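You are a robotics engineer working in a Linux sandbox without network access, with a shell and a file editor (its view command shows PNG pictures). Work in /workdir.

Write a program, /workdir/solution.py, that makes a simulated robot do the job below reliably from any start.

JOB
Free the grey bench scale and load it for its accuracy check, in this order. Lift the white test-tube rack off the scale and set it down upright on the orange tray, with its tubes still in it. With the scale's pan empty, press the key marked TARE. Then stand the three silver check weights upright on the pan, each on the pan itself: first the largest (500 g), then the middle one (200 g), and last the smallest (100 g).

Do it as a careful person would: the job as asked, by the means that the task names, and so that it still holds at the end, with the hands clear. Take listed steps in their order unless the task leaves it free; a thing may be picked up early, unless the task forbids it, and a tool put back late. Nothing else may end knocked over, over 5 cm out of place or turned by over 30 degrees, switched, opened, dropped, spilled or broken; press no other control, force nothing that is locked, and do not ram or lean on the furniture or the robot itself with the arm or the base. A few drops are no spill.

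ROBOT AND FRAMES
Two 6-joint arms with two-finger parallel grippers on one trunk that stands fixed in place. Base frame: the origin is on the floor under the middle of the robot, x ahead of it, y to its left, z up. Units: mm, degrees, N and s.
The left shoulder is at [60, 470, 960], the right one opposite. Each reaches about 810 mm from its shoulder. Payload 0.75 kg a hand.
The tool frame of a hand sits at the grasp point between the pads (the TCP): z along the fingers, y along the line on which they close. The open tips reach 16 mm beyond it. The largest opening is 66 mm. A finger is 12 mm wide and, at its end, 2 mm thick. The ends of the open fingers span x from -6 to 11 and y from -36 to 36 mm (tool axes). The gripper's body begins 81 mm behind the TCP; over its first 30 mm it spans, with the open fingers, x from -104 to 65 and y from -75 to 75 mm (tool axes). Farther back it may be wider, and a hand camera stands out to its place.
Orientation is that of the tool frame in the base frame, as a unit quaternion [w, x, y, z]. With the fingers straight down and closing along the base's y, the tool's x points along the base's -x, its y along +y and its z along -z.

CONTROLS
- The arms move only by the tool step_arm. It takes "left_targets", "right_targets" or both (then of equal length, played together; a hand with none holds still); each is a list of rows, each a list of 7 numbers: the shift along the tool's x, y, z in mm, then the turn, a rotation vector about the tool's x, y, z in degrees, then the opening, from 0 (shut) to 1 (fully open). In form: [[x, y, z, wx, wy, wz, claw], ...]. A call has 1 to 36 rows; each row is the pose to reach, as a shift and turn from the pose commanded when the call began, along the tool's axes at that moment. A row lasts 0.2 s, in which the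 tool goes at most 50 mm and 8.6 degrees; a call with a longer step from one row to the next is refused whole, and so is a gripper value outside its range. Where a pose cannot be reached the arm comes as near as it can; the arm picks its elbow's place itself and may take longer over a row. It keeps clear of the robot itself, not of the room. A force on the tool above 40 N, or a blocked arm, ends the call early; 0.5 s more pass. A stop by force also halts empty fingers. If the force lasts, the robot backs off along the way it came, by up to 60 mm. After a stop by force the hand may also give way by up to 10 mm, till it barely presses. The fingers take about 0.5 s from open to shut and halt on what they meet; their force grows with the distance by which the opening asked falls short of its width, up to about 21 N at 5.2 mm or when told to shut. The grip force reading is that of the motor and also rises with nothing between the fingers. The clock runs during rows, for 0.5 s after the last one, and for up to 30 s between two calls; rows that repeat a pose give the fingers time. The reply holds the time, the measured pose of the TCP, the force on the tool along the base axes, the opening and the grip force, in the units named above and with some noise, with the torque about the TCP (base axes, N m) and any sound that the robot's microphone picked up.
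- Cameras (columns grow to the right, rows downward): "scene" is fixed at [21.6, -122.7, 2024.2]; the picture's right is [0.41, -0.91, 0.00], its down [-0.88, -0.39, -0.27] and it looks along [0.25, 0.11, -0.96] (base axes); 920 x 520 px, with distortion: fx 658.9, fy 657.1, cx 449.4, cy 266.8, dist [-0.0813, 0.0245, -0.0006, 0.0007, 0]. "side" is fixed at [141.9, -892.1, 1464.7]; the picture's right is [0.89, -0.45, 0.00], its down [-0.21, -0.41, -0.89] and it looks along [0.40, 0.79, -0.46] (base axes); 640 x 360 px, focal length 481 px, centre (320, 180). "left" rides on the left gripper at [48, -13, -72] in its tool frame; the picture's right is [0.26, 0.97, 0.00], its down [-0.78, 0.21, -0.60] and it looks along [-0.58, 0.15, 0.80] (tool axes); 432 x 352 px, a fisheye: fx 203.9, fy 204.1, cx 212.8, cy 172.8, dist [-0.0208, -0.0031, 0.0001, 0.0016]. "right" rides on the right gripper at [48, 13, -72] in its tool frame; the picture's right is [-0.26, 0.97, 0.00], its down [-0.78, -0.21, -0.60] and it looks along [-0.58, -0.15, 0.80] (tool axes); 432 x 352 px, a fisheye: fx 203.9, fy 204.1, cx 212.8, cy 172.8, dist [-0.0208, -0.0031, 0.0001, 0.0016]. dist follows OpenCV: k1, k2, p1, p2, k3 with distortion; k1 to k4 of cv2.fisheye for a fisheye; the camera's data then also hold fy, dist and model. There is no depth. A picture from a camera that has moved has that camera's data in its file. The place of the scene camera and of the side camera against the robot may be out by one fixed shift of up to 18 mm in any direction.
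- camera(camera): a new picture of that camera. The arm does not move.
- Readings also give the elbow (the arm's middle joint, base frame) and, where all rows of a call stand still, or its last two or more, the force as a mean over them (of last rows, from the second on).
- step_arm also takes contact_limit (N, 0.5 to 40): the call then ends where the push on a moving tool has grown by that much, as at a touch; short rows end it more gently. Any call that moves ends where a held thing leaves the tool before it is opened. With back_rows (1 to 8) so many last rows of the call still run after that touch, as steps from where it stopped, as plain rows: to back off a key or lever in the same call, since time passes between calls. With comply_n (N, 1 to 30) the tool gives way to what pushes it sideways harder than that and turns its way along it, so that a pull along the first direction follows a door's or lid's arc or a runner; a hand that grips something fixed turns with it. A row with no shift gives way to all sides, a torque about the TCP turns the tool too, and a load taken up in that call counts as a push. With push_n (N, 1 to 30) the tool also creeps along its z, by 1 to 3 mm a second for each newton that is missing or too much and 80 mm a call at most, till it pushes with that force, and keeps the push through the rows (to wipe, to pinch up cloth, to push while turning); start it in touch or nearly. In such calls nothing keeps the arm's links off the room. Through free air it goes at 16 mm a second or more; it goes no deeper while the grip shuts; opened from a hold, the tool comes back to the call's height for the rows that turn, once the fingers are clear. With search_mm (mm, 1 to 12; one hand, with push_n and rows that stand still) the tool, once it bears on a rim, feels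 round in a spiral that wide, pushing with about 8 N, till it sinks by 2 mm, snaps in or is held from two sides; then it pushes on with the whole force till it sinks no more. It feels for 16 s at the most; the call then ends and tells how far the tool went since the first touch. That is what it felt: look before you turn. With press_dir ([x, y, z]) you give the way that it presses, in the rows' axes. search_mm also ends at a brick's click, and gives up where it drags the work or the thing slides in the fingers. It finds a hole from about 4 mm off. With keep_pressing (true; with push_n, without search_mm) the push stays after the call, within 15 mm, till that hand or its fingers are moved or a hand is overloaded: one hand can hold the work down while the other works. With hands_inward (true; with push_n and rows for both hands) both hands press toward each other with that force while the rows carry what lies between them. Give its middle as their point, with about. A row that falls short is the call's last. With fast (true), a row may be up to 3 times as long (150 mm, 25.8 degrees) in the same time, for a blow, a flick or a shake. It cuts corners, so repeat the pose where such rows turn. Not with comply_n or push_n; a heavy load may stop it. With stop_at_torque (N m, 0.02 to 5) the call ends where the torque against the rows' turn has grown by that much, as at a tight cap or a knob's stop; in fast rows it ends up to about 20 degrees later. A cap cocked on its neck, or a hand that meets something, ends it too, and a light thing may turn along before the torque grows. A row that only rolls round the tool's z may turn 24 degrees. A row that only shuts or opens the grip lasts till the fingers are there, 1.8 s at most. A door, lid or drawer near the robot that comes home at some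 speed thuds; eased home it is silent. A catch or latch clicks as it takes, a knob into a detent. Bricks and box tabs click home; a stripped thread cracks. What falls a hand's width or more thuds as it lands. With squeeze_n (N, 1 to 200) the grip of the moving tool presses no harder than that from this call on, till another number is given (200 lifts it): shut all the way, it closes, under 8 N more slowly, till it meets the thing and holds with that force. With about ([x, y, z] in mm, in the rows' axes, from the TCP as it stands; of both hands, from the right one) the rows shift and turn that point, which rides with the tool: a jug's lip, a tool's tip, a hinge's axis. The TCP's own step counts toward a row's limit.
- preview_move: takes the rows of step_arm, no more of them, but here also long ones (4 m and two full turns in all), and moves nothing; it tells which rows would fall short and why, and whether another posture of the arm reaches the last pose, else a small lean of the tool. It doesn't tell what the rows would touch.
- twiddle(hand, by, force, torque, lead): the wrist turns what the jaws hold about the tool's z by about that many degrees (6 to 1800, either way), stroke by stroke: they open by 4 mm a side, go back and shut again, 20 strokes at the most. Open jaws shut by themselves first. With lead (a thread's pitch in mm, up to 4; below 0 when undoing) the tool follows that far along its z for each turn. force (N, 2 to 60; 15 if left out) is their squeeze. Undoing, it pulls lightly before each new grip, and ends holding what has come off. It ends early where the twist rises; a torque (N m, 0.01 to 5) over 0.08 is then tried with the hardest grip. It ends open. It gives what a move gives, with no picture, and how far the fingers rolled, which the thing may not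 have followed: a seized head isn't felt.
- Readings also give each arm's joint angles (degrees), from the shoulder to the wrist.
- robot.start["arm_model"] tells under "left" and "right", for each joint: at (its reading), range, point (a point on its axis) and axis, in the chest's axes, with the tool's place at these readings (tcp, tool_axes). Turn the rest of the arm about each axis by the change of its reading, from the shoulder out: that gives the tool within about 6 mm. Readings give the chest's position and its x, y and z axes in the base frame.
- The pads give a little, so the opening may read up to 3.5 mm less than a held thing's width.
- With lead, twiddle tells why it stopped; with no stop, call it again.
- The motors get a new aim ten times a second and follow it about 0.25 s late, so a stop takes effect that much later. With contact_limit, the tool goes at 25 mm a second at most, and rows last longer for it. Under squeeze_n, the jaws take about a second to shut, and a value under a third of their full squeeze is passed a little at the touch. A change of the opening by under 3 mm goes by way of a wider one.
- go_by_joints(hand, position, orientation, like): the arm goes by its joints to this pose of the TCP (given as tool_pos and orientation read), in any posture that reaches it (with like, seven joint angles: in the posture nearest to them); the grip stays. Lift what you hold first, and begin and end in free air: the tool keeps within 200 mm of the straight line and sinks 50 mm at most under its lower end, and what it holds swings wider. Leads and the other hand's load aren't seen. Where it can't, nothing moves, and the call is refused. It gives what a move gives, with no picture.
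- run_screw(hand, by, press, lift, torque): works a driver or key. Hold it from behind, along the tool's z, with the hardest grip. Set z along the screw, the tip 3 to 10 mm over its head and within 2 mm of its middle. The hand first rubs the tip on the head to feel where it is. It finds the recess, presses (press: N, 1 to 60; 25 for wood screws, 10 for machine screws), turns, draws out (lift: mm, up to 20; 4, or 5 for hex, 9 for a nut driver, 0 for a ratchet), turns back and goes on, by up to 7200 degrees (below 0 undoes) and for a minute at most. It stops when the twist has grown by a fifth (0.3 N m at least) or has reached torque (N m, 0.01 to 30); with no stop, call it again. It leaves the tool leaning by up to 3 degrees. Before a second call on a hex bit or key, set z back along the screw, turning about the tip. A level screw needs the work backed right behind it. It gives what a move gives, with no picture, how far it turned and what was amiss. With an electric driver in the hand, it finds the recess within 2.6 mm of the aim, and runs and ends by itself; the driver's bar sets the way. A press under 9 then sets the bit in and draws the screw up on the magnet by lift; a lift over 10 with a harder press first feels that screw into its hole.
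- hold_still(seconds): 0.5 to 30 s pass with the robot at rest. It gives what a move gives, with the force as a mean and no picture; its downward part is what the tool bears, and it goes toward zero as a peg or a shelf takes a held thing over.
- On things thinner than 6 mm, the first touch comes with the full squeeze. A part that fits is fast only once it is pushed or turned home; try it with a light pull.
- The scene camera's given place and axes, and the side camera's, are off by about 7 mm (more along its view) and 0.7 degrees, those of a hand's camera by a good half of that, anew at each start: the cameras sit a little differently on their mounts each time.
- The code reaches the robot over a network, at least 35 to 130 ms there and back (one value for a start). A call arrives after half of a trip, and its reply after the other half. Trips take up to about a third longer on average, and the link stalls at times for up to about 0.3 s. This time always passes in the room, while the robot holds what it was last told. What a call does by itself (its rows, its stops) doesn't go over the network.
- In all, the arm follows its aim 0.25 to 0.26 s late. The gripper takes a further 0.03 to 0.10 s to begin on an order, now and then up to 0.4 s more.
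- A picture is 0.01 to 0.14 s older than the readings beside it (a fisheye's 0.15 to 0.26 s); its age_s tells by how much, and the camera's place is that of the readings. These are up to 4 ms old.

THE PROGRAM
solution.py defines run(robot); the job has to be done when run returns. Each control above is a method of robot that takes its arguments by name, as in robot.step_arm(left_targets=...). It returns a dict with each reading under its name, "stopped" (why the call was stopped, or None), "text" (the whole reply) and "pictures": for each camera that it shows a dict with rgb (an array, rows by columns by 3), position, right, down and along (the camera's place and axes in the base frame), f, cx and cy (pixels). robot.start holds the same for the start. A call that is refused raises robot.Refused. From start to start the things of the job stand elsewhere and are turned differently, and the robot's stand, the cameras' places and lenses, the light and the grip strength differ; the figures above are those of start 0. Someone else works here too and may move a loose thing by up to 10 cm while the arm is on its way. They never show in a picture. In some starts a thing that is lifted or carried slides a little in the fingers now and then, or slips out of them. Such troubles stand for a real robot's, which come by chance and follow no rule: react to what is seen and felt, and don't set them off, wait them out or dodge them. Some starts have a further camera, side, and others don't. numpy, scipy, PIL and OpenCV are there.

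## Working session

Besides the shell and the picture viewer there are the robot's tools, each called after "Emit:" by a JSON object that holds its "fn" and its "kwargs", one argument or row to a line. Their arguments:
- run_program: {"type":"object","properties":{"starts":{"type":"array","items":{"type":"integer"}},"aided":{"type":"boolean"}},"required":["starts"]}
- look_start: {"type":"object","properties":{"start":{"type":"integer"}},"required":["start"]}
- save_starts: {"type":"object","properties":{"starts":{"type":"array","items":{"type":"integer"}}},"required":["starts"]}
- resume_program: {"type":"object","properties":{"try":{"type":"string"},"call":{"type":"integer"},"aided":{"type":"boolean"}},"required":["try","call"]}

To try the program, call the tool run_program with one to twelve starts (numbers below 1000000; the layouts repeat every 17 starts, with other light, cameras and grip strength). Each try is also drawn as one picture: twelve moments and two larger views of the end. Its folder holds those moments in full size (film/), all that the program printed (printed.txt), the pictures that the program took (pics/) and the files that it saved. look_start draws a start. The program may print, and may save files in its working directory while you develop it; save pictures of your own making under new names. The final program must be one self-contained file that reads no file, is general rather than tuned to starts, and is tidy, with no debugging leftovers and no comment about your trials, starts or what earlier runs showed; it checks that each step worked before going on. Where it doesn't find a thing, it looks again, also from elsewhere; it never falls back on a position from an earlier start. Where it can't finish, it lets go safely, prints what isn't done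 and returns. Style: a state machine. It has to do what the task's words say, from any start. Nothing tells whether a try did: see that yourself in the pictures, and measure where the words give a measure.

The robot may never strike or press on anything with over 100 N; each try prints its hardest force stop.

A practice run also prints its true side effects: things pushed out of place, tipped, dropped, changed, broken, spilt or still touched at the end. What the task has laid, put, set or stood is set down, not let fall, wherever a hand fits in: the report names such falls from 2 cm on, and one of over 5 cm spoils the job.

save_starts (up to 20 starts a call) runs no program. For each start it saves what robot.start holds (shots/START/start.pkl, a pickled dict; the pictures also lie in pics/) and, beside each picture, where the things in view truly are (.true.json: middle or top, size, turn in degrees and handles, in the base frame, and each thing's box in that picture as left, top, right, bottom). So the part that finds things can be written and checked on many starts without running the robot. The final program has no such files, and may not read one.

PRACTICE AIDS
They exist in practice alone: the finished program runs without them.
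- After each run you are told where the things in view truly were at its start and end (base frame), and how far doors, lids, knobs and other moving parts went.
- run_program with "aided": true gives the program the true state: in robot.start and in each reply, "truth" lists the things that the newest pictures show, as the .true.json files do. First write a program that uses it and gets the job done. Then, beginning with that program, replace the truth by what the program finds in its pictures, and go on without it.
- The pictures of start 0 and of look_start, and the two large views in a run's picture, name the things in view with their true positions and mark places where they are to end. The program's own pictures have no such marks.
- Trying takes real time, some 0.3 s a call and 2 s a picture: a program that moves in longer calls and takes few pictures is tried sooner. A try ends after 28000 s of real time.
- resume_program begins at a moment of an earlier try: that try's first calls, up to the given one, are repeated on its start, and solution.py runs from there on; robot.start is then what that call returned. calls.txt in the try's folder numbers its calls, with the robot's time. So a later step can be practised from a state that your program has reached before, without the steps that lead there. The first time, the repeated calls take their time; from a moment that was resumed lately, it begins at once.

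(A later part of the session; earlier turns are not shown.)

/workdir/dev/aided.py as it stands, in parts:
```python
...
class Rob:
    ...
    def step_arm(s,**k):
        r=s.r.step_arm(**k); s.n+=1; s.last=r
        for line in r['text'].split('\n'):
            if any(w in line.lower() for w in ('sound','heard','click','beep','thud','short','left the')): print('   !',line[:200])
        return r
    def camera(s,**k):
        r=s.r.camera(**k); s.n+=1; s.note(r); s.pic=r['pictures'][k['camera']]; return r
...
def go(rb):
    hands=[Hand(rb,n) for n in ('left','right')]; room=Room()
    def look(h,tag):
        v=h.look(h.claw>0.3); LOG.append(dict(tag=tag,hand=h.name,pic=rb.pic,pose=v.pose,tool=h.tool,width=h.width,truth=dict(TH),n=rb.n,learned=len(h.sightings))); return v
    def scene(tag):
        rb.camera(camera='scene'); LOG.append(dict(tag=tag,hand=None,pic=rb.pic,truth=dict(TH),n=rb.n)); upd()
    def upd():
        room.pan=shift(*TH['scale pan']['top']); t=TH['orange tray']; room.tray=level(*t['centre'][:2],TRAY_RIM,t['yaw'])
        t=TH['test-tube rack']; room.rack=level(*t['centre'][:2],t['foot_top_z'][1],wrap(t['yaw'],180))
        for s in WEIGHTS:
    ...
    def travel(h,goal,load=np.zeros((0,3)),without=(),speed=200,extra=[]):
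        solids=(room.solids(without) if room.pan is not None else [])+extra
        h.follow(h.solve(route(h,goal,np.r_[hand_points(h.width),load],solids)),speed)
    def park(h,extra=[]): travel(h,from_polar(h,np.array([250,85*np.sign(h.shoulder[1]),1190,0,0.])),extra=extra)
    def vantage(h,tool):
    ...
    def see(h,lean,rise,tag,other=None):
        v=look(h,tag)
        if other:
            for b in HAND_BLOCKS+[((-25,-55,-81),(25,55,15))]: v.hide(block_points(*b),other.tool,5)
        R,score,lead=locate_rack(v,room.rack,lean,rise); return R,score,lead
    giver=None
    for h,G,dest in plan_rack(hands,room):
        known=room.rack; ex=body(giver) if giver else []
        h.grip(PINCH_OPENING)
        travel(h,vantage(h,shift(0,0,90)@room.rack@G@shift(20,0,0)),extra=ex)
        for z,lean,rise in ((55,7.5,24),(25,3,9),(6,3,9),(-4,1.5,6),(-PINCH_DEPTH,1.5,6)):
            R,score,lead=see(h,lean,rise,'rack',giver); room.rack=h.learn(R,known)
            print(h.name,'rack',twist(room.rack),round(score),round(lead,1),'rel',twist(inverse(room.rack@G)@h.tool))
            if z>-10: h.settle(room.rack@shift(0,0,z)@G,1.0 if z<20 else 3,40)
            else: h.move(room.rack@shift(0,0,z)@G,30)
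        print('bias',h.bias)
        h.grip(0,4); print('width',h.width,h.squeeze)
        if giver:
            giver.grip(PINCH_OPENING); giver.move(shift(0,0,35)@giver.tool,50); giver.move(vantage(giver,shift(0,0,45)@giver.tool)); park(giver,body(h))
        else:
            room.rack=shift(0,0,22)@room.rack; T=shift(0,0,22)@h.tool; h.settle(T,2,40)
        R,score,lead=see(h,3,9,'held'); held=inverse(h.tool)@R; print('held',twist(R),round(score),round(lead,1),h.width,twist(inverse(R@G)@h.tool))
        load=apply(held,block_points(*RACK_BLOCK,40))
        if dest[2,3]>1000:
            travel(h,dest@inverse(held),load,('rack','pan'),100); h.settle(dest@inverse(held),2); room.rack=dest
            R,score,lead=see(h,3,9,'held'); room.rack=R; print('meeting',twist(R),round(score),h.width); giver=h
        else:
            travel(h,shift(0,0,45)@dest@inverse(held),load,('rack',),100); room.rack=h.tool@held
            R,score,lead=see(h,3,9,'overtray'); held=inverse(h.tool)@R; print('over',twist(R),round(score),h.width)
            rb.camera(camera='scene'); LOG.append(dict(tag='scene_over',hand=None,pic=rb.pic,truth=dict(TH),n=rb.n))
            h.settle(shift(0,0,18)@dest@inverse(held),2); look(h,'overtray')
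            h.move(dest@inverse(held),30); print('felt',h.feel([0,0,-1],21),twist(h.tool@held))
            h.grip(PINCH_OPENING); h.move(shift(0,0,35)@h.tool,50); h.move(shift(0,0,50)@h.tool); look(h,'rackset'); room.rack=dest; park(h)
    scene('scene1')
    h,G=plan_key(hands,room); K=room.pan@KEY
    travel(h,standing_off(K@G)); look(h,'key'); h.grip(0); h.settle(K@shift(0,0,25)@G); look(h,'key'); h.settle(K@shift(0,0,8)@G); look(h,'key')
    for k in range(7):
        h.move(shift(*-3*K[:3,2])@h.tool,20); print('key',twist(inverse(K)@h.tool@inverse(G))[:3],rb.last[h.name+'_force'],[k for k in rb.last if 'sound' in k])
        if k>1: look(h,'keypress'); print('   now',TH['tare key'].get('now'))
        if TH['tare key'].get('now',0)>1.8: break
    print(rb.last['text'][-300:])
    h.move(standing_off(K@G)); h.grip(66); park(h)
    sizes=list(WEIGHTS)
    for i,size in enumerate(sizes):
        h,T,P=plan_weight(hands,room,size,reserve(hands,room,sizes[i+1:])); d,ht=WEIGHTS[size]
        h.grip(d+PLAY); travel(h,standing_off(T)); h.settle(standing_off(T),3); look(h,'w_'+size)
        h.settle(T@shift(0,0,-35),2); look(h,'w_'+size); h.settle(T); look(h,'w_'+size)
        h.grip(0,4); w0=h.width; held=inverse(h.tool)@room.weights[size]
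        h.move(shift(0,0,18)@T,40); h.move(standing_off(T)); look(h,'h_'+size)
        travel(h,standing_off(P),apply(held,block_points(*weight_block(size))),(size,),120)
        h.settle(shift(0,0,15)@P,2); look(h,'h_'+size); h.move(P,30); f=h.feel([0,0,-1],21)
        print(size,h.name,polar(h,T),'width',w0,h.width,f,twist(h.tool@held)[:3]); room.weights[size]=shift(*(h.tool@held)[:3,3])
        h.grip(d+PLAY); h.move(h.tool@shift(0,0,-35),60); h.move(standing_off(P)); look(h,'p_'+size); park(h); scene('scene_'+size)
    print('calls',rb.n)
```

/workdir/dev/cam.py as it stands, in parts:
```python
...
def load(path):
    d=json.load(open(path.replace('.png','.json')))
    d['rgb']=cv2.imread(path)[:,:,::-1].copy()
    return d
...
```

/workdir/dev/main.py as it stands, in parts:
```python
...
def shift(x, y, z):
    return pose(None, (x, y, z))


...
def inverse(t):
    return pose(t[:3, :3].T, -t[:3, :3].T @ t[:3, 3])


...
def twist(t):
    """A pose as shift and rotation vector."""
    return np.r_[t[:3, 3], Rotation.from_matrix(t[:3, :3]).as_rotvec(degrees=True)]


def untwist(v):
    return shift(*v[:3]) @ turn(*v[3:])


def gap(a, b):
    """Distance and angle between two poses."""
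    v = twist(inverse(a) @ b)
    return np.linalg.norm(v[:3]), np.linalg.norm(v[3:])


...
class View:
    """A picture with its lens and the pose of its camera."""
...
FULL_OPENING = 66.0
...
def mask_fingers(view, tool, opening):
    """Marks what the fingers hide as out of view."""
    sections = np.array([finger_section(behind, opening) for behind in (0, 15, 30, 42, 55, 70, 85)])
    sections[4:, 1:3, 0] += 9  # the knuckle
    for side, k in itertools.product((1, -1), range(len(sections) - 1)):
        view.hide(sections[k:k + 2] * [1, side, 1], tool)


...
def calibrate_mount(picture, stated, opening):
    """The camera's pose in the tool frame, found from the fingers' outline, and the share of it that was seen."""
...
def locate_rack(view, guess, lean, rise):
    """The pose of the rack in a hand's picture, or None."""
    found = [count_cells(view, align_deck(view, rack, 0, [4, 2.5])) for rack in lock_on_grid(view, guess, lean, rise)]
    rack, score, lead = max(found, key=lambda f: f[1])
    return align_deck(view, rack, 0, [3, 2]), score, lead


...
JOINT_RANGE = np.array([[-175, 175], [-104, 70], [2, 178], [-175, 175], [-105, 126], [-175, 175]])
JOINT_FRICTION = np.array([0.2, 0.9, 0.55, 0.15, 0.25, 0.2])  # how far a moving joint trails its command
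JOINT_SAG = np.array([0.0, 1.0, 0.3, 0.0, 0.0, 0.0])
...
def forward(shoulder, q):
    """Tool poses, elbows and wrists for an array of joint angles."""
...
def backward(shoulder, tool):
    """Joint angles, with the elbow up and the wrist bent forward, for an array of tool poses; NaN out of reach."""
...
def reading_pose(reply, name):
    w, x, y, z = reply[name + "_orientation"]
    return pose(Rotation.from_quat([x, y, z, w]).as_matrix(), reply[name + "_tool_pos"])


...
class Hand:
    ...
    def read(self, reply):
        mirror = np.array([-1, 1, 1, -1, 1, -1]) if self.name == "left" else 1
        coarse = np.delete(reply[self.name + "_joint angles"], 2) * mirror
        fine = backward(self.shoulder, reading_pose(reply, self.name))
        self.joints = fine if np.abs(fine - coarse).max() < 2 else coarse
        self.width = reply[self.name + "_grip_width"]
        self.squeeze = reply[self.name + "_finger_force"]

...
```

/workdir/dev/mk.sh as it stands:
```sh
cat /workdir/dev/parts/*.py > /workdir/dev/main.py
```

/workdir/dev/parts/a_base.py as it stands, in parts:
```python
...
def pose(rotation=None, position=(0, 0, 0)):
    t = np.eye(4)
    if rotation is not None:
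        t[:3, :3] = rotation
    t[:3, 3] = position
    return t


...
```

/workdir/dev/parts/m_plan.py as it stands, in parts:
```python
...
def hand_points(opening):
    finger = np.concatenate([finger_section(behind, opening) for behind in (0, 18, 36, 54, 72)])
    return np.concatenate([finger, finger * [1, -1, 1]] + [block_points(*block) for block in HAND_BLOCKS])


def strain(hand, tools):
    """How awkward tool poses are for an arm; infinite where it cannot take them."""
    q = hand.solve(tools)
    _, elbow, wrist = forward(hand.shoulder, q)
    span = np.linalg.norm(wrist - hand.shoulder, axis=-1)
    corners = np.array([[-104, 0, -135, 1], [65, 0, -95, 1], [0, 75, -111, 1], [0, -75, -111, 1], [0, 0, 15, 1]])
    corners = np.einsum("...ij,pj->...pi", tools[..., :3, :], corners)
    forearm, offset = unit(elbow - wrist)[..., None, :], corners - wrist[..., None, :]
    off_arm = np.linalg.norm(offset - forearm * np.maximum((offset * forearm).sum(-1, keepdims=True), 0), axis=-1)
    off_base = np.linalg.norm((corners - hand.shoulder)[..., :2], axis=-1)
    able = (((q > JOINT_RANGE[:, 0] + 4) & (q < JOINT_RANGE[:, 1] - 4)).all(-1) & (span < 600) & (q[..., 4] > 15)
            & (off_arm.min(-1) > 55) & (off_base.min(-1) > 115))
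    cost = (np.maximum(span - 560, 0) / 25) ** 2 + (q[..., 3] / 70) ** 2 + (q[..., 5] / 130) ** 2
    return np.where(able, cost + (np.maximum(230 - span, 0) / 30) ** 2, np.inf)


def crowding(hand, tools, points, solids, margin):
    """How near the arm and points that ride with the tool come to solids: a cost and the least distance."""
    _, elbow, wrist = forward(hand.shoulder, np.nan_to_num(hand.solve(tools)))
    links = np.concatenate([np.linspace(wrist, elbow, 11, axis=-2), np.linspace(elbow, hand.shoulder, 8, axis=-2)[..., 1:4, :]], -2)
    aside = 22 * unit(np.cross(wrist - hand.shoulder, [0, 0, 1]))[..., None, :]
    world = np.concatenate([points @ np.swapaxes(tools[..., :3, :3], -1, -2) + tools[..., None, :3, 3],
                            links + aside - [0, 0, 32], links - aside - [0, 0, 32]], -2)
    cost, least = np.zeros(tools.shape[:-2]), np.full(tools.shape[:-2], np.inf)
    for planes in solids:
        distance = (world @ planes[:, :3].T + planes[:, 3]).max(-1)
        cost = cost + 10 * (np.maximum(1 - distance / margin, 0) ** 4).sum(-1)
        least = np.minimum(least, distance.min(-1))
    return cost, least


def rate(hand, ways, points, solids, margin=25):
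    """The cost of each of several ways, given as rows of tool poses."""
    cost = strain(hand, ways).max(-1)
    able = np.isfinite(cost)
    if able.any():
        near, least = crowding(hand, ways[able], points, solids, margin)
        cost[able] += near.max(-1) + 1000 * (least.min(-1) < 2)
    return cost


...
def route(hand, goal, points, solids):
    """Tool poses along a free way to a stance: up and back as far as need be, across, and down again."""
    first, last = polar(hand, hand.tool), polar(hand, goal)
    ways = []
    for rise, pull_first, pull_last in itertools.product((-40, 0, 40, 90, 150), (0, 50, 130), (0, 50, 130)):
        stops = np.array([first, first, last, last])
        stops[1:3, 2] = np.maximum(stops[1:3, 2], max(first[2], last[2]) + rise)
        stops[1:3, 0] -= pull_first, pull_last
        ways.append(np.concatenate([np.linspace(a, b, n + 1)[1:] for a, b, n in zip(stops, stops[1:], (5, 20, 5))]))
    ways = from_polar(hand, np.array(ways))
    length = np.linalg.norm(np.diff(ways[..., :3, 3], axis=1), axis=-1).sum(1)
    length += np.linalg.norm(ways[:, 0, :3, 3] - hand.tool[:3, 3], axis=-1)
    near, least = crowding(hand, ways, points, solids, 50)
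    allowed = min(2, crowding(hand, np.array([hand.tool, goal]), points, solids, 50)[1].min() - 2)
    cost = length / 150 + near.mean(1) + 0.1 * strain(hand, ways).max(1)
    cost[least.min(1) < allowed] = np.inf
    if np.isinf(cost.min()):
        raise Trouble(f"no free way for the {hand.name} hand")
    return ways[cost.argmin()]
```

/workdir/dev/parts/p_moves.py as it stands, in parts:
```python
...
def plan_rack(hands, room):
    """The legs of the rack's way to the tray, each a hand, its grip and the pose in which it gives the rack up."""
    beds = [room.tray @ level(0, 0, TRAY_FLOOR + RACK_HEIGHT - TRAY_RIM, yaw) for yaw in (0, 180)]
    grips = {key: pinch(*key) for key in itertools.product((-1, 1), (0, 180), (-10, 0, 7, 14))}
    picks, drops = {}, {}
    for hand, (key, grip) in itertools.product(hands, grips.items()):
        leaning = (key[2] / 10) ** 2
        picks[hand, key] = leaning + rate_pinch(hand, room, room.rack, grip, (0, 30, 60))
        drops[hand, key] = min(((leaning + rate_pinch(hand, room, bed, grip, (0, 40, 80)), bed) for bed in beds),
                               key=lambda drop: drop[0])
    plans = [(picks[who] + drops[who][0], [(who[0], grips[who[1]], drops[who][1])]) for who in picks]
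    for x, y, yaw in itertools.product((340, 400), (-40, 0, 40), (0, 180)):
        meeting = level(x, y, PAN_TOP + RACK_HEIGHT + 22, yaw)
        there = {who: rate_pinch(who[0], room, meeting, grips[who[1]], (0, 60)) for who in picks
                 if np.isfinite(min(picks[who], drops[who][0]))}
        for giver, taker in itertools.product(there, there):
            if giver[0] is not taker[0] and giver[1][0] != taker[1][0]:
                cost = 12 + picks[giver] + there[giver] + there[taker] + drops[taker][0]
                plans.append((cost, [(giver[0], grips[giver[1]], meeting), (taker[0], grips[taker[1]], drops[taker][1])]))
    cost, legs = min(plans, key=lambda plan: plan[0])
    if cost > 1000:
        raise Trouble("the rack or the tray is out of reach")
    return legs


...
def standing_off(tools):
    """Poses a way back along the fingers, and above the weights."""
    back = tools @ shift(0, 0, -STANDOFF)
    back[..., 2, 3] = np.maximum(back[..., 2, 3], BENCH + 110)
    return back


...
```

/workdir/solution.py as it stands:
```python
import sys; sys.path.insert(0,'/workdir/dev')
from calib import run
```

```bash
cd /workdir; cat > dev/an3.py <<'E'
import sys,pickle,glob; sys.path.insert(0,'/workdir/dev')
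from main import *
np.set_printoptions(precision=1,suppress=True,linewidth=200)
D={}
for f in sorted(glob.glob('runs/008_start*')):
    c,log=pickle.load(open(f+'/log.pkl','rb')); true=shift(*c)
    for name,q,mount,sh,p in log:
        raw=forward(sh,q)[0]; v=View(p,raw@mount); mask_fingers(v,raw,66)
        R,sc,ld=locate_rack(v,true,9,24)
        tool=true@inverse(R)@raw
        D.setdefault((f,name),[]).append((q,sh,tool,sc,ld,inverse(raw)@R))
pickle.dump(D,open('dev/err2.pkl','wb'))
for k,rows in D.items():
    print(k)
    for q,sh,tool,sc,ld,rel in rows:
        raw=forward(sh,q)[0]; e=twist(inverse(raw)@tool)
        print('  ',q.round(),round(sc),round(ld,1),'tool-frame rot',e[3:],'world shift',tool[:3,3]-raw[:3,3])
E
python dev/an3.py
```

```text
('runs/008_start13', 'left')
   [-63.  34.  34.  41. 107. -76.] 52 5.0 tool-frame rot [-0.  -3.5 -2.8] world shift [-2.4 -8.8  3.1]
   [-47. -15. 105.  33.  59. -53.] 69 6.9 tool-frame rot [-0.8 -3.4 -0.5] world shift [-2.2 -9.5  6.2]
   [-53.  11.  67.  25.  82. -51.] 65 7.8 tool-frame rot [-1.2 -3.6 -1.5] world shift [-2.4 -8.3  3.7]
   [-48.  22.  35.  16. 112. -48.] 59 0.2 tool-frame rot [-1.3 -3.2 -2.9] world shift [-1.3 -6.7  1.4]
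   [-34.  -9.  90.  -1.  66.   1.] 68 5.7 tool-frame rot [-2.7 -1.6 -0.5] world shift [-0.  -5.1  1.7]
   [-35.  14.  56.  -1.  91.   2.] 75 7.8 tool-frame rot [-3.2 -1.5 -1.8] world shift [-0.  -5.4 -0.3]
   [-27.  26.  31.  -1. 119.   9.] 59 2.2 tool-frame rot [-3.5 -1.3 -3. ] world shift [-1.3 -4.8 -2.2]
   [-14.  -6.  90. -15.  67.  29.] 50 2.9 tool-frame rot [-3.4 -0.4 -0.6] world shift [-0.9 -3.6 -0.7]
   [-14. -16. 104. -28.  60.  44.] 60 4.0 tool-frame rot [-3.1  0.5 -0.3] world shift [-0.8 -4.1 -2.3]
   [-20.   7.  74. -23.  78.  48.] 76 5.4 tool-frame rot [-2.9  1.  -1. ] world shift [-0.4 -4.  -3.3]
   [-15.  20.  52. -28.  92.  59.] 77 2.6 tool-frame rot [-2.9  1.7 -1.8] world shift [-1.1 -4.1 -4. ]
   [ -1.  16.  67. -39.  93.  81.] 70 8.3 tool-frame rot [-2.1  2.6 -1.8] world shift [-2.9 -2.4 -5.5]
('runs/008_start15', 'left')
   [ -28.   29.   32.   -9.  109. -135.] 52 4.6 tool-frame rot [ 1.3  1.3 -5.2] world shift [-2.6 -4.3  1.2]
   [-66.  26.  48.  40. 105. -83.] 53 4.1 tool-frame rot [ 1.3 -0.6 -5.2] world shift [-5.3 -9.5 -0.4]
   [-49.  32.  28.  24. 115. -71.] 71 6.1 tool-frame rot [ 2.  -1.4 -5.3] world shift [-5.1 -7.   0.1]
   [-64. -12. 100.  33.  65. -55.] 50 3.9 tool-frame rot [ 1.5 -1.  -5.2] world shift [-9.2 -9.4  5.6]
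   [-30.  22.  40.  -0. 117. -31.] 68 10.7 tool-frame rot [ 0.9 -2.7 -5.2] world shift [-3.9 -5.2 -0.2]
   [-46.   4.  64.   9.  95. -27.] 71 7.4 tool-frame rot [ 0.5 -2.3 -5.2] world shift [-5.  -8.5  2.8]
   [-35. -19. 102.  -4.  60.   7.] 74 8.1 tool-frame rot [-0.2 -2.3 -5.2] world shift [-3.4 -5.3  6.3]
   [-30.  13.  52.  -4. 102.  17.] 78 8.2 tool-frame rot [-1.5 -2.8 -5. ] world shift [-4.9 -5.9  0.6]
   [-14. -22. 109. -27.  60.  43.] 64 4.7 tool-frame rot [-1.7 -2.1 -5.2] world shift [-1.1 -1.7  5. ]
   [-20.   0.  81. -23.  76.  49.] 82 6.9 tool-frame rot [-1.7 -1.9 -5. ] world shift [-1.2 -2.6  3.2]
   [-19.  27.  29. -12. 117.  53.] 69 7.8 tool-frame rot [-1.9 -1.9 -5. ] world shift [-2.  -3.9  0.8]
   [  1.   9.  77. -39.  90.  84.] 70 9.4 tool-frame rot [-2.8 -0.6 -5. ] world shift [-1.4  0.6  2.4]
('runs/008_start16', 'left')
   [-78.  35.  38.  42.  91. -66.] 58 4.8 tool-frame rot [ 1.4  0.2 -1.5] world shift [-5.5 -3.  -1.2]
   [-65.  26.  44.  17.  80. -28.] 60 3.0 tool-frame rot [ 1.4 -1.2 -1.6] world shift [-4.2 -3.2  0.3]
   [-69.  26.  45.  17.  76. -27.] 66 7.1 tool-frame rot [ 1.4 -0.8 -2. ] world shift [-4.5 -2.9  1.2]
   [-65.  18.  61.  16.  67. -26.] 60 4.9 tool-frame rot [ 1.3 -1.  -1.9] world shift [-4.1 -3.   0.6]
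   [-58.  16.  64.  11.  67. -18.] 59 4.1 tool-frame rot [ 1.  -1.5 -2. ] world shift [-4.3 -3.5  1.1]
   [-60.  15.  67.  11.  61. -17.] 60 6.4 tool-frame rot [ 1.1 -1.3 -2.1] world shift [-3.5 -3.3  1.7]
   [-56.  17.  61.   9.  72. -16.] 53 5.4 tool-frame rot [ 0.8 -1.5 -2. ] world shift [-3.7 -3.6  0.8]
   [-63.  19.  48.   9.  84. -16.] 58 5.6 tool-frame rot [ 1.3 -1.3 -1.7] world shift [-4.1 -3.6  1.1]
   [-62.   8.  77.   9.  55. -14.] 57 5.8 tool-frame rot [ 0.9 -1.5 -2.2] world shift [-3.2 -3.3  1.3]
   [-47.  17.  57. -16.  73.  26.] 59 7.4 tool-frame rot [-0.4 -2.2 -1.6] world shift [-4.2 -2.7  2.3]
   [-44.  14.  66. -22.  67.  35.] 54 6.5 tool-frame rot [-0.8 -2.1 -1.6] world shift [-4.  -2.5  3.5]
   [-40.  20.  59. -28.  73.  48.] 60 7.1 tool-frame rot [-0.8 -1.9 -1.7] world shift [-2.9  0.1  5.3]
('runs/008_start16', 'right')
   [  2.  -3.  88.  38.  82. -74.] 31 5.2 tool-frame rot [-0.1  3.4  1.2] world shift [-3.1  1.1 -5.5]
   [ 26.  21.  48.  20. 103. -65.] 63 7.3 tool-frame rot [-0.2  2.7  2.8] world shift [ 1.3 -1.4 -4.4]
   [ 34. -10.  90.   9.  69. -18.] 50 3.3 tool-frame rot [1.9 1.5 0.8] world shift [ 2.1 -2.2 -5.1]
   [ 47.  17.  57.   3.  87. -11.] 69 5.0 tool-frame rot [2.5 1.7 1.7] world shift [ 2.  -2.4 -1. ]
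   [ 45. -28. 115. -13.  51.  19.] 51 5.6 tool-frame rot [1.3 0.5 0.2] world shift [ 6.8 -2.4 -1.9]
   [ 54.  -2.  72. -12.  90.  31.] 57 3.7 tool-frame rot [ 2.7 -0.4  2. ] world shift [ 5.2 -4.1  0.6]
   [ 49.  27.  33.  -5. 113.  35.] 58 5.2 tool-frame rot [ 2.6 -0.7  2.9] world shift [ 2.1 -3.4 -0.2]
   [ 69. -24. 106. -33.  73.  57.] 48 4.8 tool-frame rot [ 1.5 -0.7  1.5] world shift [ 9.1 -3.9  6.1]
   [ 70.  36.  30. -35. 106.  70.] 63 5.1 tool-frame rot [ 1.4 -2.   2.7] world shift [ 2.3 -3.8  4.1]
   [ 73.  -0.  91. -41.  73.  73.] 61 5.5 tool-frame rot [ 1.6 -1.9  1.4] world shift [ 5.5 -0.7  6.5]
   [ 77.  12.  71. -40.  85.  74.] 66 6.0 tool-frame rot [ 1.4 -2.1  2. ] world shift [ 5.4 -1.4  6.4]
   [ 55.  19.  55. -19. 102.  74.] 64 4.7 tool-frame rot [ 1.6 -2.2  2.4] world shift [ 3.6 -3.6  3. ]
('runs/008_start5', 'right')
   [-21.  -8.  94.  39.  97. -92.] 31 6.8 tool-frame rot [ 0.5  1.2 -1.5] world shift [-2.9  0.2 -0.1]
   [ 25.   9.  56.   3. 113. -73.] 69 8.9 tool-frame rot [-0.5  0.8 -0.9] world shift [ 1.4  0.1 -0.1]
   [ 11. -29. 106.  21.  78. -40.] 49 5.4 tool-frame rot [ 0.9  0.3 -1.6] world shift [-0.8  0.2 -2. ]
   [ 26.  -2.  80.  10.  88. -37.] 57 4.2 tool-frame rot [ 1.1  0.5 -1.3] world shift [-0.5 -0.2 -0.2]
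   [ 11. -50. 127.  14.  62. -21.] 40 3.5 tool-frame rot [ 0.5  0.4 -1.5] world shift [ 1.9  0.3 -0.7]
   [ 46. -33. 111. -15.  71.  27.] 53 5.9 tool-frame rot [ 0.6 -0.6 -1.4] world shift [ 1.4 -1.8  0.9]
   [ 35.  14.  44.  -0. 121.  31.] 69 6.4 tool-frame rot [ 0.9 -0.5 -0.8] world shift [-0.1 -0.1 -0.2]
   [ 49. -10.  91. -19.  92.  72.] 67 8.1 tool-frame rot [ 0.4 -1.3 -1.3] world shift [ 1.5 -0.4  1.4]
   [ 76. -27. 116. -41.  76.  74.] 52 5.5 tool-frame rot [ 0.3 -1.  -1.4] world shift [0.8 0.9 2.6]
   [ 76.  11.  76. -43. 102.  99.] 54 4.8 tool-frame rot [ 0.1 -1.2 -1.3] world shift [2.  0.  1.3]
```

```bash
cd /workdir; cat > dev/an4.py <<'E'
import sys,pickle,glob; sys.path.insert(0,'/workdir/dev')
from main import *
np.set_printoptions(precision=2,suppress=True,linewidth=200)
D=pickle.load(open('dev/err2.pkl','rb'))
for k,rows in D.items():
    for model in ('joints','joints+flex','joints+mount','all'):
        def res(p):
            out=[]
            for q,sh,tool,sc,ld,rel in rows:
                b=p[:6].copy()
                if model in('joints+flex','all'):
                    T,el,wr=forward(sh,q); r=lambda x:np.hypot(*(x-sh)[:2]); 
                    b[1]+=p[6]*(r(wr)-400)/200; b[2]+=p[7]*(np.hypot(*(T[:3,3]-el)[:2])-350)/200
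                T=forward(sh,q+b)[0]
                if model in('joints+mount','all'): T=T@untwist(p[8:14]*[1,1,1,.3,.3,.3])
                out.append(twist(inverse(tool@rel)@T@rel)/[1,1,1,.3,.3,.3])
            return np.r_[np.ravel(out),p[:8]/10,p[8:]/2]
        r=least_squares(res,np.zeros(14),loss='soft_l1'); e=res(r.x)[:-14].reshape(-1,6)
        print(k[0][-7:],k[1],model,r.x[:6],r.x[6:8],r.x[8:] if 'mount' in model or model=='all' else '','rms',np.sqrt((e**2).mean(0))*[1,1,1,.3,.3,.3])
E
python dev/an4.py
```

```text
start13 left joints [-1.48  0.18 -0.37  3.04 -0.78 -3.2 ] [0. 0.]  rms [1.07 0.66 1.   0.58 1.   0.51]
start13 left joints+flex [-1.49 -0.14  0.24  3.06 -1.19 -3.19] [-0.04 -0.69]  rms [0.98 0.89 0.93 0.58 0.88 0.53]
start13 left joints+mount [-1.48  0.19 -0.44  2.87 -0.82 -3.01] [ 0. -0.] [ 2.25 -2.36  1.   -3.69 -1.56 -0.04] rms [0.87 0.62 0.76 0.25 0.2  0.14]
start13 left all [-1.51  0.07 -0.19  2.89 -0.96 -3.04] [ 0.12 -0.19] [ 1.93 -2.21  0.84 -3.73 -1.5  -0.04] rms [0.76 0.7  0.55 0.25 0.2  0.12]
start15 left joints [-0.61 -0.57  0.26  0.06 -1.62 -5.78] [0. 0.]  rms [2.8  2.01 2.17 0.44 0.81 0.34]
start15 left joints+flex [-0.63 -1.14  1.29  0.05 -2.3  -5.79] [ 0.28 -0.9 ]  rms [2.53 1.86 1.07 0.48 0.77 0.34]
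start15 left joints+mount [-0.66 -0.38  0.06 -0.1  -1.58 -5.69] [-0. -0.] [ 3.18 -0.87 -0.23 -2.35 -1.8  -0.05] rms [1.61 2.49 1.87 0.2  0.51 0.24]
start15 left all [-0.7  -0.68  0.73 -0.06 -2.01 -5.77] [ 0.04 -0.9 ] [ 2.35 -0.67 -1.26 -2.11 -1.45 -0.06] rms [1.32 2.11 1.03 0.27 0.64 0.16]
start16 left joints [-0.03 -0.65  0.89 -1.05 -1.6  -1.67] [0. 0.]  rms [1.02 1.05 0.92 0.14 0.59 0.19]
start16 left joints+flex [-0.07 -0.71  1.14 -0.97 -1.67 -1.72] [ 0.05 -0.61]  rms [0.98 0.99 1.02 0.15 0.55 0.18]
start16 left joints+mount [-0.02 -0.53  0.36 -1.21 -1.26 -1.48] [-0.  0.] [ 2.53 -0.57  1.73 -1.49 -1.05 -0.02] rms [0.9  1.02 0.54 0.11 0.27 0.1 ]
start16 left all [ 0.01 -0.45  0.45 -1.24 -1.27 -1.45] [-0.28 -0.38] [ 2.55 -0.73  1.48 -1.51 -1.1  -0.01] rms [0.89 0.94 0.54 0.13 0.27 0.1 ]
start16 right joints [ 0.53  0.54 -0.61 -2.75  1.15  2.34] [0. 0.]  rms [1.1  1.92 1.39 0.23 0.41 0.2 ]
start16 right joints+flex [ 0.54  0.7  -0.9  -2.74  1.3   2.34] [-0.36 -0.01]  rms [1.05 1.78 0.54 0.3  0.39 0.21]
start16 right joints+mount [ 0.71 -0.   -0.13 -2.75  0.95  2.48] [0. 0.] [-2.32  0.27  2.6   0.68  0.99  0.03] rms [0.61 0.7  1.01 0.2  0.36 0.22]
start16 right all [ 0.71  0.18 -0.46 -2.75  1.14  2.45] [-0.1  0.4] [-1.92  0.11  2.81  0.63  0.86  0.03] rms [0.46 0.63 0.44 0.26 0.36 0.2 ]
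_start5 right joints [ 0.3   0.04 -0.09 -0.98  0.08 -0.98] [0. 0.]  rms [0.74 1.03 0.33 0.27 0.4  0.1 ]
_start5 right joints+flex [ 0.3  -0.04 -0.06 -0.97  0.05 -0.99] [-0.11 -0.25]  rms [0.62 1.03 0.4  0.27 0.39 0.1 ]
_start5 right joints+mount [ 0.3  -0.08 -0.02 -0.95  0.08 -1.03] [ 0. -0.] [-0.45  0.71  0.84  0.72 -0.28 -0.01] rms [0.49 0.67 0.42 0.24 0.37 0.06]
_start5 right all [ 0.29 -0.1  -0.   -0.95  0.06 -1.03] [-0.03 -0.08] [-0.47  0.71  0.74  0.71 -0.29 -0.01] rms [0.46 0.68 0.44 0.24 0.37 0.06]
```

```bash
cd /workdir
cat > dev/parts/e_hand.py <<'E'


class Trouble(Exception):
    """A step did not work."""


class Link:
    """The robot, and the newest readings that it gave."""

    def __init__(self, robot):
        self.robot, self.readings = robot, robot.start

    def step(self, name, rows):
        self.readings = self.robot.step_arm(**{name + "_targets": rows})
        return self.readings["stopped"]

    def picture(self, camera):
        return self.robot.camera(camera=camera)["pictures"][camera]


class Hand:
    """One arm with its gripper and camera. Its poses are the readings, corrected by what it has seen."""

    def __init__(self, link, name):
        self.link, self.name = link, name
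        start = link.robot.start
        self.base = np.add(start["chest position"], start["arm_model"][name]["point"][1])
        self.shoulder = self.base  # where the arm stands as the scene camera has it
        self.bias = np.zeros(6)  # true joint angles less their readings
        self.sightings = {}
        self.aim, self.claw, self.sag = self.joints, 1.0, JOINT_SAG
        self.stated_mount = inverse(reading_pose(start, name)) @ View(start["pictures"][name]).pose
        self.mount, self.mount_quality = calibrate_mount(start["pictures"][name], self.stated_mount, self.width)

    @property
    def joints(self):
        mirror = np.array([-1, 1, 1, -1, 1, -1]) if self.name == "left" else 1
        coarse = np.delete(self.link.readings[self.name + "_joint angles"], 2) * mirror
        fine = backward(self.base, reading_pose(self.link.readings, self.name))
        return fine if np.abs(fine - coarse).max() < 2 else coarse

    @property
    def width(self):
        return self.link.readings[self.name + "_grip_width"]

    @property
    def tool(self):
        return forward(self.shoulder, self.joints + self.bias)[0]

    def solve(self, tool):
        """The joint readings at which the tool is at a pose."""
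        return backward(self.shoulder, tool) - self.bias

    def send(self, aims, claws):
        """Plays joint aims as rows."""
        while len(aims):
            steps = inverse(forward(self.base, self.aim)[0]) @ forward(self.base, np.array(aims[:36]))[0]
            rows = [[*map(float, twist(step)), float(claw)] for step, claw in zip(steps, claws)]
            rows = list(itertools.takewhile(lambda row: np.linalg.norm(row[3:6]) < 160, rows))
            stopped = self.link.step(self.name, rows)
            self.aim, self.claw = aims[len(rows) - 1], rows[-1][6]
            aims, claws = aims[len(rows):], claws[len(rows):]
            if stopped:
                self.aim = self.joints - self.sag
                raise Trouble(f"the {self.name} hand was stopped: {stopped}")

    def follow(self, tools, speed):
        """Moves through tool poses at so many mm a second, leading each joint by its friction and sag."""
        path = np.vstack([self.joints, self.solve(tools)])
        if np.isnan(path).any():
            raise Trouble(f"the {self.name} hand cannot reach that far")
        trail = path[0] - self.aim
        self.sag = np.clip(self.sag, trail - 1.3 * JOINT_FRICTION, trail + 1.3 * JOINT_FRICTION)
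        low, high = np.minimum(trail, self.sag - JOINT_FRICTION), np.maximum(trail, self.sag + JOINT_FRICTION)
        lengths = [max(distance, 6.5 * angle) + 1e-6 for distance, angle in map(gap, [self.tool, *tools], tools)]
        way = np.r_[0, np.cumsum(lengths)]
        phase = np.linspace(0, 1, int(way[-1] * 1.5 / (0.2 * speed)) + 2)
        eased = way[-1] * phase ** 2 * (3 - 2 * phase)
        path = np.stack([np.interp(eased, way, column) for column in path.T], 1)
        aims = []
        for last, q in zip(path, path[1:]):
            trail = np.clip(trail - 1.2 * (q - last), low, high)
            aims.append(q - trail)
        self.send(aims + aims[-1:], [self.claw] * len(path))

    def move(self, goal, speed=100):
        """Moves straight to a pose."""
        here = self.tool
        step = twist(inverse(here) @ goal)
        count = int(max(np.linalg.norm(step[:3]) / 10, np.linalg.norm(step[3:]) / 3)) + 1
        self.follow(np.array([here @ untwist(step * k / count) for k in range(1, count + 1)]), speed)

    def settle(self, goal, tolerance=1.0, speed=60):
        """Moves to a pose and corrects what the soft joints leave over."""
        for _ in range(6):
            self.move(goal, speed)
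            distance, angle = gap(self.tool, goal)
            if distance < tolerance and angle < tolerance:
                break

    def grip(self, opening, rows=3):
        """Opens or shuts the fingers to so many mm."""
        claws = np.linspace(self.claw, opening / FULL_OPENING, rows + 1)[1:]
        self.send([self.aim] * (rows + 2), [*claws, claws[-1], claws[-1]])

    def feel(self, direction, reach):
        """Creeps along a direction till the hand stays behind; tells whether it did within reach."""
        for _ in range(int(reach / 3)):
            before = self.tool
            self.move(shift(*3 * np.array(direction)) @ before, 20)
            if (self.tool - before)[:3, 3] @ direction < 1.2:
                return True
        return False

    def look(self):
        picture = self.link.picture(self.name)
        if self.mount_quality < 0.95 and self.claw > 0.5:
            mount, quality = calibrate_mount(picture, self.stated_mount, self.width)
            if quality > self.mount_quality:
                self.mount, self.mount_quality = mount, quality
        view = View(picture, self.tool @ self.mount)
        mask_fingers(view, self.tool, self.width)
        return view

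    def learn(self, name, seen, known, spread):
        """Corrects the readings from a thing just seen whose pose is known to a spread; gives its pose after that."""
        relative = inverse(self.tool) @ seen
        self.sightings[name] = self.joints, relative, inverse(known), np.array(spread)

        def misfit(v):
            shoulder = self.base + [*v[6:], 0]
            errors = [twist(reference @ forward(shoulder, joints + v[:6])[0] @ thing) / sigma
                      for joints, thing, reference, sigma in self.sightings.values()]
            astray = forward(self.base, self.joints + v[:6])[0] - forward(self.base, self.joints)[0]
            return np.concatenate(errors + [v / [1.5, 0.8, 0.8, 3, 2.5, 4, 15, 15], astray[:3, 3] / 7])

        best = least_squares(misfit, np.r_[self.bias, (self.shoulder - self.base)[:2]], loss="soft_l1", f_scale=2).x
        self.bias, self.shoulder = best[:6], self.base + [*best[6:], 0]
        return self.tool @ relative
E
python - <<'E'
p='dev/parts/m_plan.py'; s=open(p).read()
s=s.replace('''"""How awkward tool poses are for an arm; infinite where it cannot take them."""''','''"""How awkward tool poses are for an arm: over 1000 at its limits, and infinite beyond them."""''')
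a=s.index('    able = (((q'); b=s.index('def crowding')
s=s[:a]+'''    leeway = np.minimum(q - JOINT_RANGE[:, 0], JOINT_RANGE[:, 1] - q).min(-1)
    easy = (leeway > 4) & (span < 599) & (q[..., 4] > 15) & (off_arm.min(-1) > 55) & (off_base.min(-1) > 115)
    cost = (np.maximum(span - 560, 0) / 25) ** 2 + (np.maximum(230 - span, 0) / 30) ** 2
    cost += (q[..., 3] / 70) ** 2 + (q[..., 5] / 130) ** 2 + 1000 * ~easy
    return np.where(leeway > -2, cost, np.inf)


'''+s[b:]
s=s.replace("    able = np.isfinite(cost)\n","    able = cost < 1000\n").replace("0.1 * strain(hand, ways).max(1)","0.1 * strain(hand, ways).mean(1)")
open(p,'w').write(s)
p='dev/parts/p_moves.py'; s=open(p).read()
s=s.replace("if np.isfinite(min(picks[who], drops[who][0]))","if min(picks[who], drops[who][0]) < 1000")
open(p,'w').write(s)
p='dev/aided.py'; s=open(p).read()
s=s.replace("hands=[Hand(rb,n) for n in ('left','right')]","link=Link(rb); hands=[Hand(link,n) for n in ('left','right')]").replace("h.look(h.claw>0.3)","h.look()")
s=s.replace("h.follow(h.solve(route(h,goal,np.r_[hand_points(h.width),load],solids)),speed)","h.follow(route(h,goal,np.r_[hand_points(h.width),load],solids),speed)")
s=s.replace("[250,85*np.sign(h.shoulder[1]),1190,0,0.]","[280,85*np.sign(h.shoulder[1]),1170,0,15.]")
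s=s.replace("R,score,lead=see(h,lean,rise,'rack',giver); room.rack=h.learn(R,known)","R,score,lead=see(h,lean,rise,'rack',giver); room.rack=h.learn(f'rack{z}',R,giver.tool@held if giver else known,[4,4,2,.8,.8,1.2]) if z>20 else R")
s=s.replace("print('bias',h.bias)","print('bias',h.bias,h.shoulder)").replace(",h.squeeze)",")")
s=s.replace("            print(h.name,'rack'","            0 and print(h.name,'rack'").replace("; print('held'","; 0 and print('held'")
s=s.replace("look(h,'overtray')\n","look(h,'overtray'); e=np.array(TH['test-tube rack']['centre'])+[0,0,35]-(h.tool@held)[:3,3]; print('err',e); dest=shift(*-e)@dest\n")
s=s.replace("h.settle(standing_off(T),3); look(h,'w_'+size)","h.settle(standing_off(T),3); look(h,'w_'+size)")
s=s.replace("print('key',twist","k>1 and print('key',twist")
open(p,'w').write(s)
p='dev/t_plan.py'; s=open(p).read(); s=s.replace("Hand(rb,n)","Hand(Link(rb),n)"); open(p,'w').write(s)
E
sh dev/mk.sh; printf "import sys; sys.path.insert(0,'/workdir/dev')\nfrom aided import run\n" > solution.py
```

```text
(no output)
```

Emit:
{"fn": "run_program", "kwargs": {
  "starts": [5,15],
  "aided": true
}}

```text
start 5: the program ran to its end; ended at 129 s after 75 calls; force stops 1, the hardest at 43 N; side effects: scale tare is still touched; picture: runs/009_start5/film.png
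truly, at the start (base frame, mm): test-tube rack middle [410.0, -233.0, 997.0], turned 180.0 degrees; orange tray middle [365.0, 227.0, 859.0], turned -148.0 degrees; tare key middle [200.0, -302.0, 902.0], slid to -0.0 (shut 0.0, open 2.0); large check weight middle [290.0, -524.0, 884.0], turned 30.0 degrees; scale pan top [380.0, -233.0, 961.0], turned -90.0 degrees; middle check weight middle [462.0, -574.0, 875.0], turned 119.0 degrees; small check weight middle [372.0, -16.0, 870.0], turned 40.0 degrees; tube cap middle [358.0, -263.0, 1079.0], turned -133.0 degrees; tube cap middle [400.0, -342.0, 1079.0], turned -135.0 degrees; empty tube middle [358.0, -263.0, 1024.0], turned -133.0 degrees; tube cap middle [400.0, -223.0, 1079.0], turned 152.0 degrees; waste tube middle [400.0, -342.0, 1024.0], turned -135.0 degrees; tube cap middle [441.0, -283.0, 1079.0], turned 134.0 degrees; empty tube middle [400.0, -223.0, 1024.0], turned 152.0 degrees; balance tube middle [441.0, -283.0, 1024.0], turned 134.0 degrees; tube cap middle [462.0, -223.0, 1079.0], turned 130.0 degrees
truly, at the end (base frame, mm): test-tube rack middle [368.0, 224.0, 889.0], turned -147.0 degrees; orange tray middle [365.0, 227.0, 859.0], turned -148.0 degrees; tare key middle [201.0, -302.0, 901.0], slid to 1.5 (shut 0.0, open 2.0); large check weight middle [290.0, -524.0, 884.0], turned 30.0 degrees; scale pan top [380.0, -233.0, 961.0], turned -90.0 degrees; middle check weight middle [462.0, -574.0, 875.0], turned 119.0 degrees; small check weight middle [372.0, -16.0, 870.0], turned 40.0 degrees; scale power key middle [200.0, -158.0, 902.0], slid to -0.0 (shut 0.0, open 2.0); bench scale middle [346.0, -233.0, 906.0], turned -90.0 degrees; cell light button middle [558.0, -460.0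, 1140.0], slid to -0.0 (shut 0.0, open 2.0)
truly, parts that move: tare key slides from 0 (shut) to 2 (open) mm: -0 at the start, -0 to 1.5 on the way, 1.5 at the end; scale power key slides from 0 (shut) to 2 (open) mm: -0 at the start, -0 to -0 on the way, -0 at the end; cell light button slides from 0 (shut) to 2 (open) mm: -0 at the start, -0 to -0 on the way, -0 at the end
bias [ 0.5 -0.   0.1 -1.3 -0.3 -0.7] [  58.6 -469.7  960. ]
width 42.5
meeting [ 340.7    0.7 1051.5   -0.6    0.6   -0.1] 19 42.5
bias [-2.6 -0.2  0.1  7.  -3.5  1.3] [ 48.3 463.8 960. ]
width 42.4
over [365.  229.4 971.1  -0.8  -0.8  32.4] 24 42.4
err [2.2 1.  0.5]
felt True [364.  225.5 925.7  -0.6  -0.7  31.8]
   ! heard: click
key [2.8 1.6 0.1] [-10.0, 3.2, 19.8] []
   now 1.5
key [ 2.9  1.5 -0.2] [-15.3, -1.8, 29.5] []
   now 1.5
TROUBLE the right hand was stopped: stopped in row 3 (right hand): the force on the tool passed its limit at 43 N (the readings are from after the stop); the commanded pose is now the measured one

start 15: the program ran to its end; ended at 146 s after 93 calls; force stops 0; side effects: weight tipped; weight was dropped, not set down; large check weight was let fall 83 cm into its place; picture: runs/009_start15/film.png
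truly, at the start (base frame, mm): test-tube rack middle [510.0, 188.0, 997.0], turned -180.0 degrees; orange tray middle [528.0, 528.0, 859.0], turned -173.0 degrees; tare key middle [300.0, 119.0, 902.0], slid to -0.0 (shut 0.0, open 2.0); large check weight middle [316.0, -2.0, 884.0], turned 95.0 degrees; scale pan top [480.0, 188.0, 961.0], turned -90.0 degrees; middle check weight middle [520.0, -61.0, 875.0], turned -95.0 degrees; small check weight middle [347.0, 501.0, 870.0], turned -78.0 degrees; tube cap middle [458.0, 158.0, 1079.0], turned -133.0 degrees; tube cap middle [500.0, 198.0, 1079.0], turned 152.0 degrees; scale power key middle [300.0, 263.0, 902.0], slid to -0.0 (shut 0.0, open 2.0); empty tube middle [458.0, 158.0, 1024.0], turned -133.0 degrees; empty tube middle [500.0, 198.0, 1024.0], turned 152.0 degrees; tube cap middle [562.0, 198.0, 1079.0], turned 130.0 degrees; tube cap middle [541.0, 138.0, 1079.0], turned 134.0 degrees; tube cap middle [500.0, 79.0, 1079.0], turned -135.0 degrees; empty tube middle [562.0, 198.0, 1024.0], turned 130.0 degrees
truly, at the end (base frame, mm): test-tube rack middle [533.0, 528.0, 889.0], turned -173.0 degrees; orange tray middle [528.0, 528.0, 859.0], turned -173.0 degrees; tare key middle [300.0, 119.0, 902.0], slid to -0.0 (shut 0.0, open 2.0); large check weight middle [211.0, 66.0, 64.0], turned 130.0 degrees; scale pan top [480.0, 188.0, 961.0], turned -90.0 degrees; middle check weight middle [520.0, -61.0, 875.0], turned -95.0 degrees; small check weight middle [347.0, 501.0, 870.0], turned -78.0 degrees; bench scale middle [446.0, 188.0, 906.0], turned -90.0 degrees; scale power key middle [300.0, 263.0, 902.0], slid to -0.0 (shut 0.0, open 2.0); cell light button middle [658.0, -160.0, 1140.0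], slid to -0.0 (shut 0.0, open 2.0); stirring rod middle [355.0, -650.0, 853.0], turned -84.0 degrees
truly, parts that move: tare key slides from 0 (shut) to 2 (open) mm: -0 at the start, -0 to 1.5 on the way, -0 at the end; scale power key slides from 0 (shut) to 2 (open) mm: -0 at the start, -0 to -0 on the way, -0 at the end; cell light button slides from 0 (shut) to 2 (open) mm: -0 at the start, -0 to -0 on the way, -0 at the end
bias [-0.1 -0.1  0.1  0.6 -2.4 -4.9] [ 50.6 468.2 960. ]
width 42.5
over [529.1 528.5 958.8   1.2   3.6   6.9] 25 42.4
err [1.6 1.4 2.1]
felt True [529.5 526.1 926.9   0.4  -1.4   6.9]
   ! heard: click
key [ 1.4 -2.7  3.1] [-3.7, 4.5, 5.2] []
   now 1.5
key [ 1.5 -3.4  2.4] [-8.3, 6.4, 11.3] []
   now 1.5
key [ 1.5 -3.5  2.3] [-10.7, 7.9, 12.8] []
   now 1.5
key [ 1.8 -4.5  2.4] [-12.5, 7.4, 19.4] []
   now 1.5
key [ 1.9 -4.7  2.2] [-13.3, 5.3, 24.1] []
   now 1.5

right_finger_force: 0.1
right_joint angles: [-86.1, -22.8, 0.0, 91.9, 1.2, 94.8, -0.4]
right_elbow: [53.5, -407.7, 1259.6]
left joints allow a turn about the tool's z of: [230.0, -110.0]
chest position: [-0.8, 0.1, 959.9]
chest axes: [[1.0, 0.0, 0.0006], [0.0, 1.0, -0.0003], [-0.0006, 0.0003, 1.0]]
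   ! heard: thud
   ! stopped in row 6 (left hand): the held thing left the tool; the commanded pose is now the measured one
TROUBLE the left hand was stopped: stopped in row 6 (left hand): the held thing left the tool; the commanded pose is now the measured one
```

```bash
cd /workdir; tail -14 runs/009_start15/calls.txt; python - <<'E'
import pickle,cv2,numpy as np
L=pickle.load(open('runs/009_start15/log.pkl','rb'))
sel=[e for e in L if e['tag'] in('key','w_large','h_large')]
for e in sel: print(e['n'],e['tag'],e['width'],e['tool'][:3,3].round(),e['truth']['large check weight']['centre'],e['truth']['large check weight']['tilt'])
ims=[cv2.resize(e['pic']['rgb'][:,:,::-1],None,fx=1.4,fy=1.4,interpolation=cv2.INTER_CUBIC) for e in sel]
while len(ims)%3: ims.append(ims[0]*0)
cv2.imwrite('dev/a.png',np.vstack([np.hstack(ims[i:i+3]) for i in range(0,len(ims),3)]))
E
```

```text
80 131.9 s step_arm
81 132.9 s step_arm
82 133.9 s step_arm
83 133.9 s camera
84 135.7 s step_arm
85 136.7 s step_arm
86 137.6 s step_arm
87 138.6 s step_arm
88 139.6 s step_arm
89 140.6 s step_arm
90 140.6 s camera
91 142.4 s step_arm
92 144.0 s step_arm
93 146.4 s step_arm
42 key 54.3 [266. 126. 999.] [316.0, -2.0, 884.0] 0
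50 key 0.0 [281. 121. 938.] [316.0, -2.0, 884.0] 0
56 key 0.0 [292. 119. 927.] [316.0, -2.0, 884.0] 0
76 w_large 57.2 [316.   1. 961.] [316.0, -2.0, 884.0] 0
83 w_large 57.2 [316.   1. 922.] [316.0, -2.0, 884.0] 0
90 w_large 57.2 [317.   3. 884.] [316.0, -2.0, 884.0] 0
```

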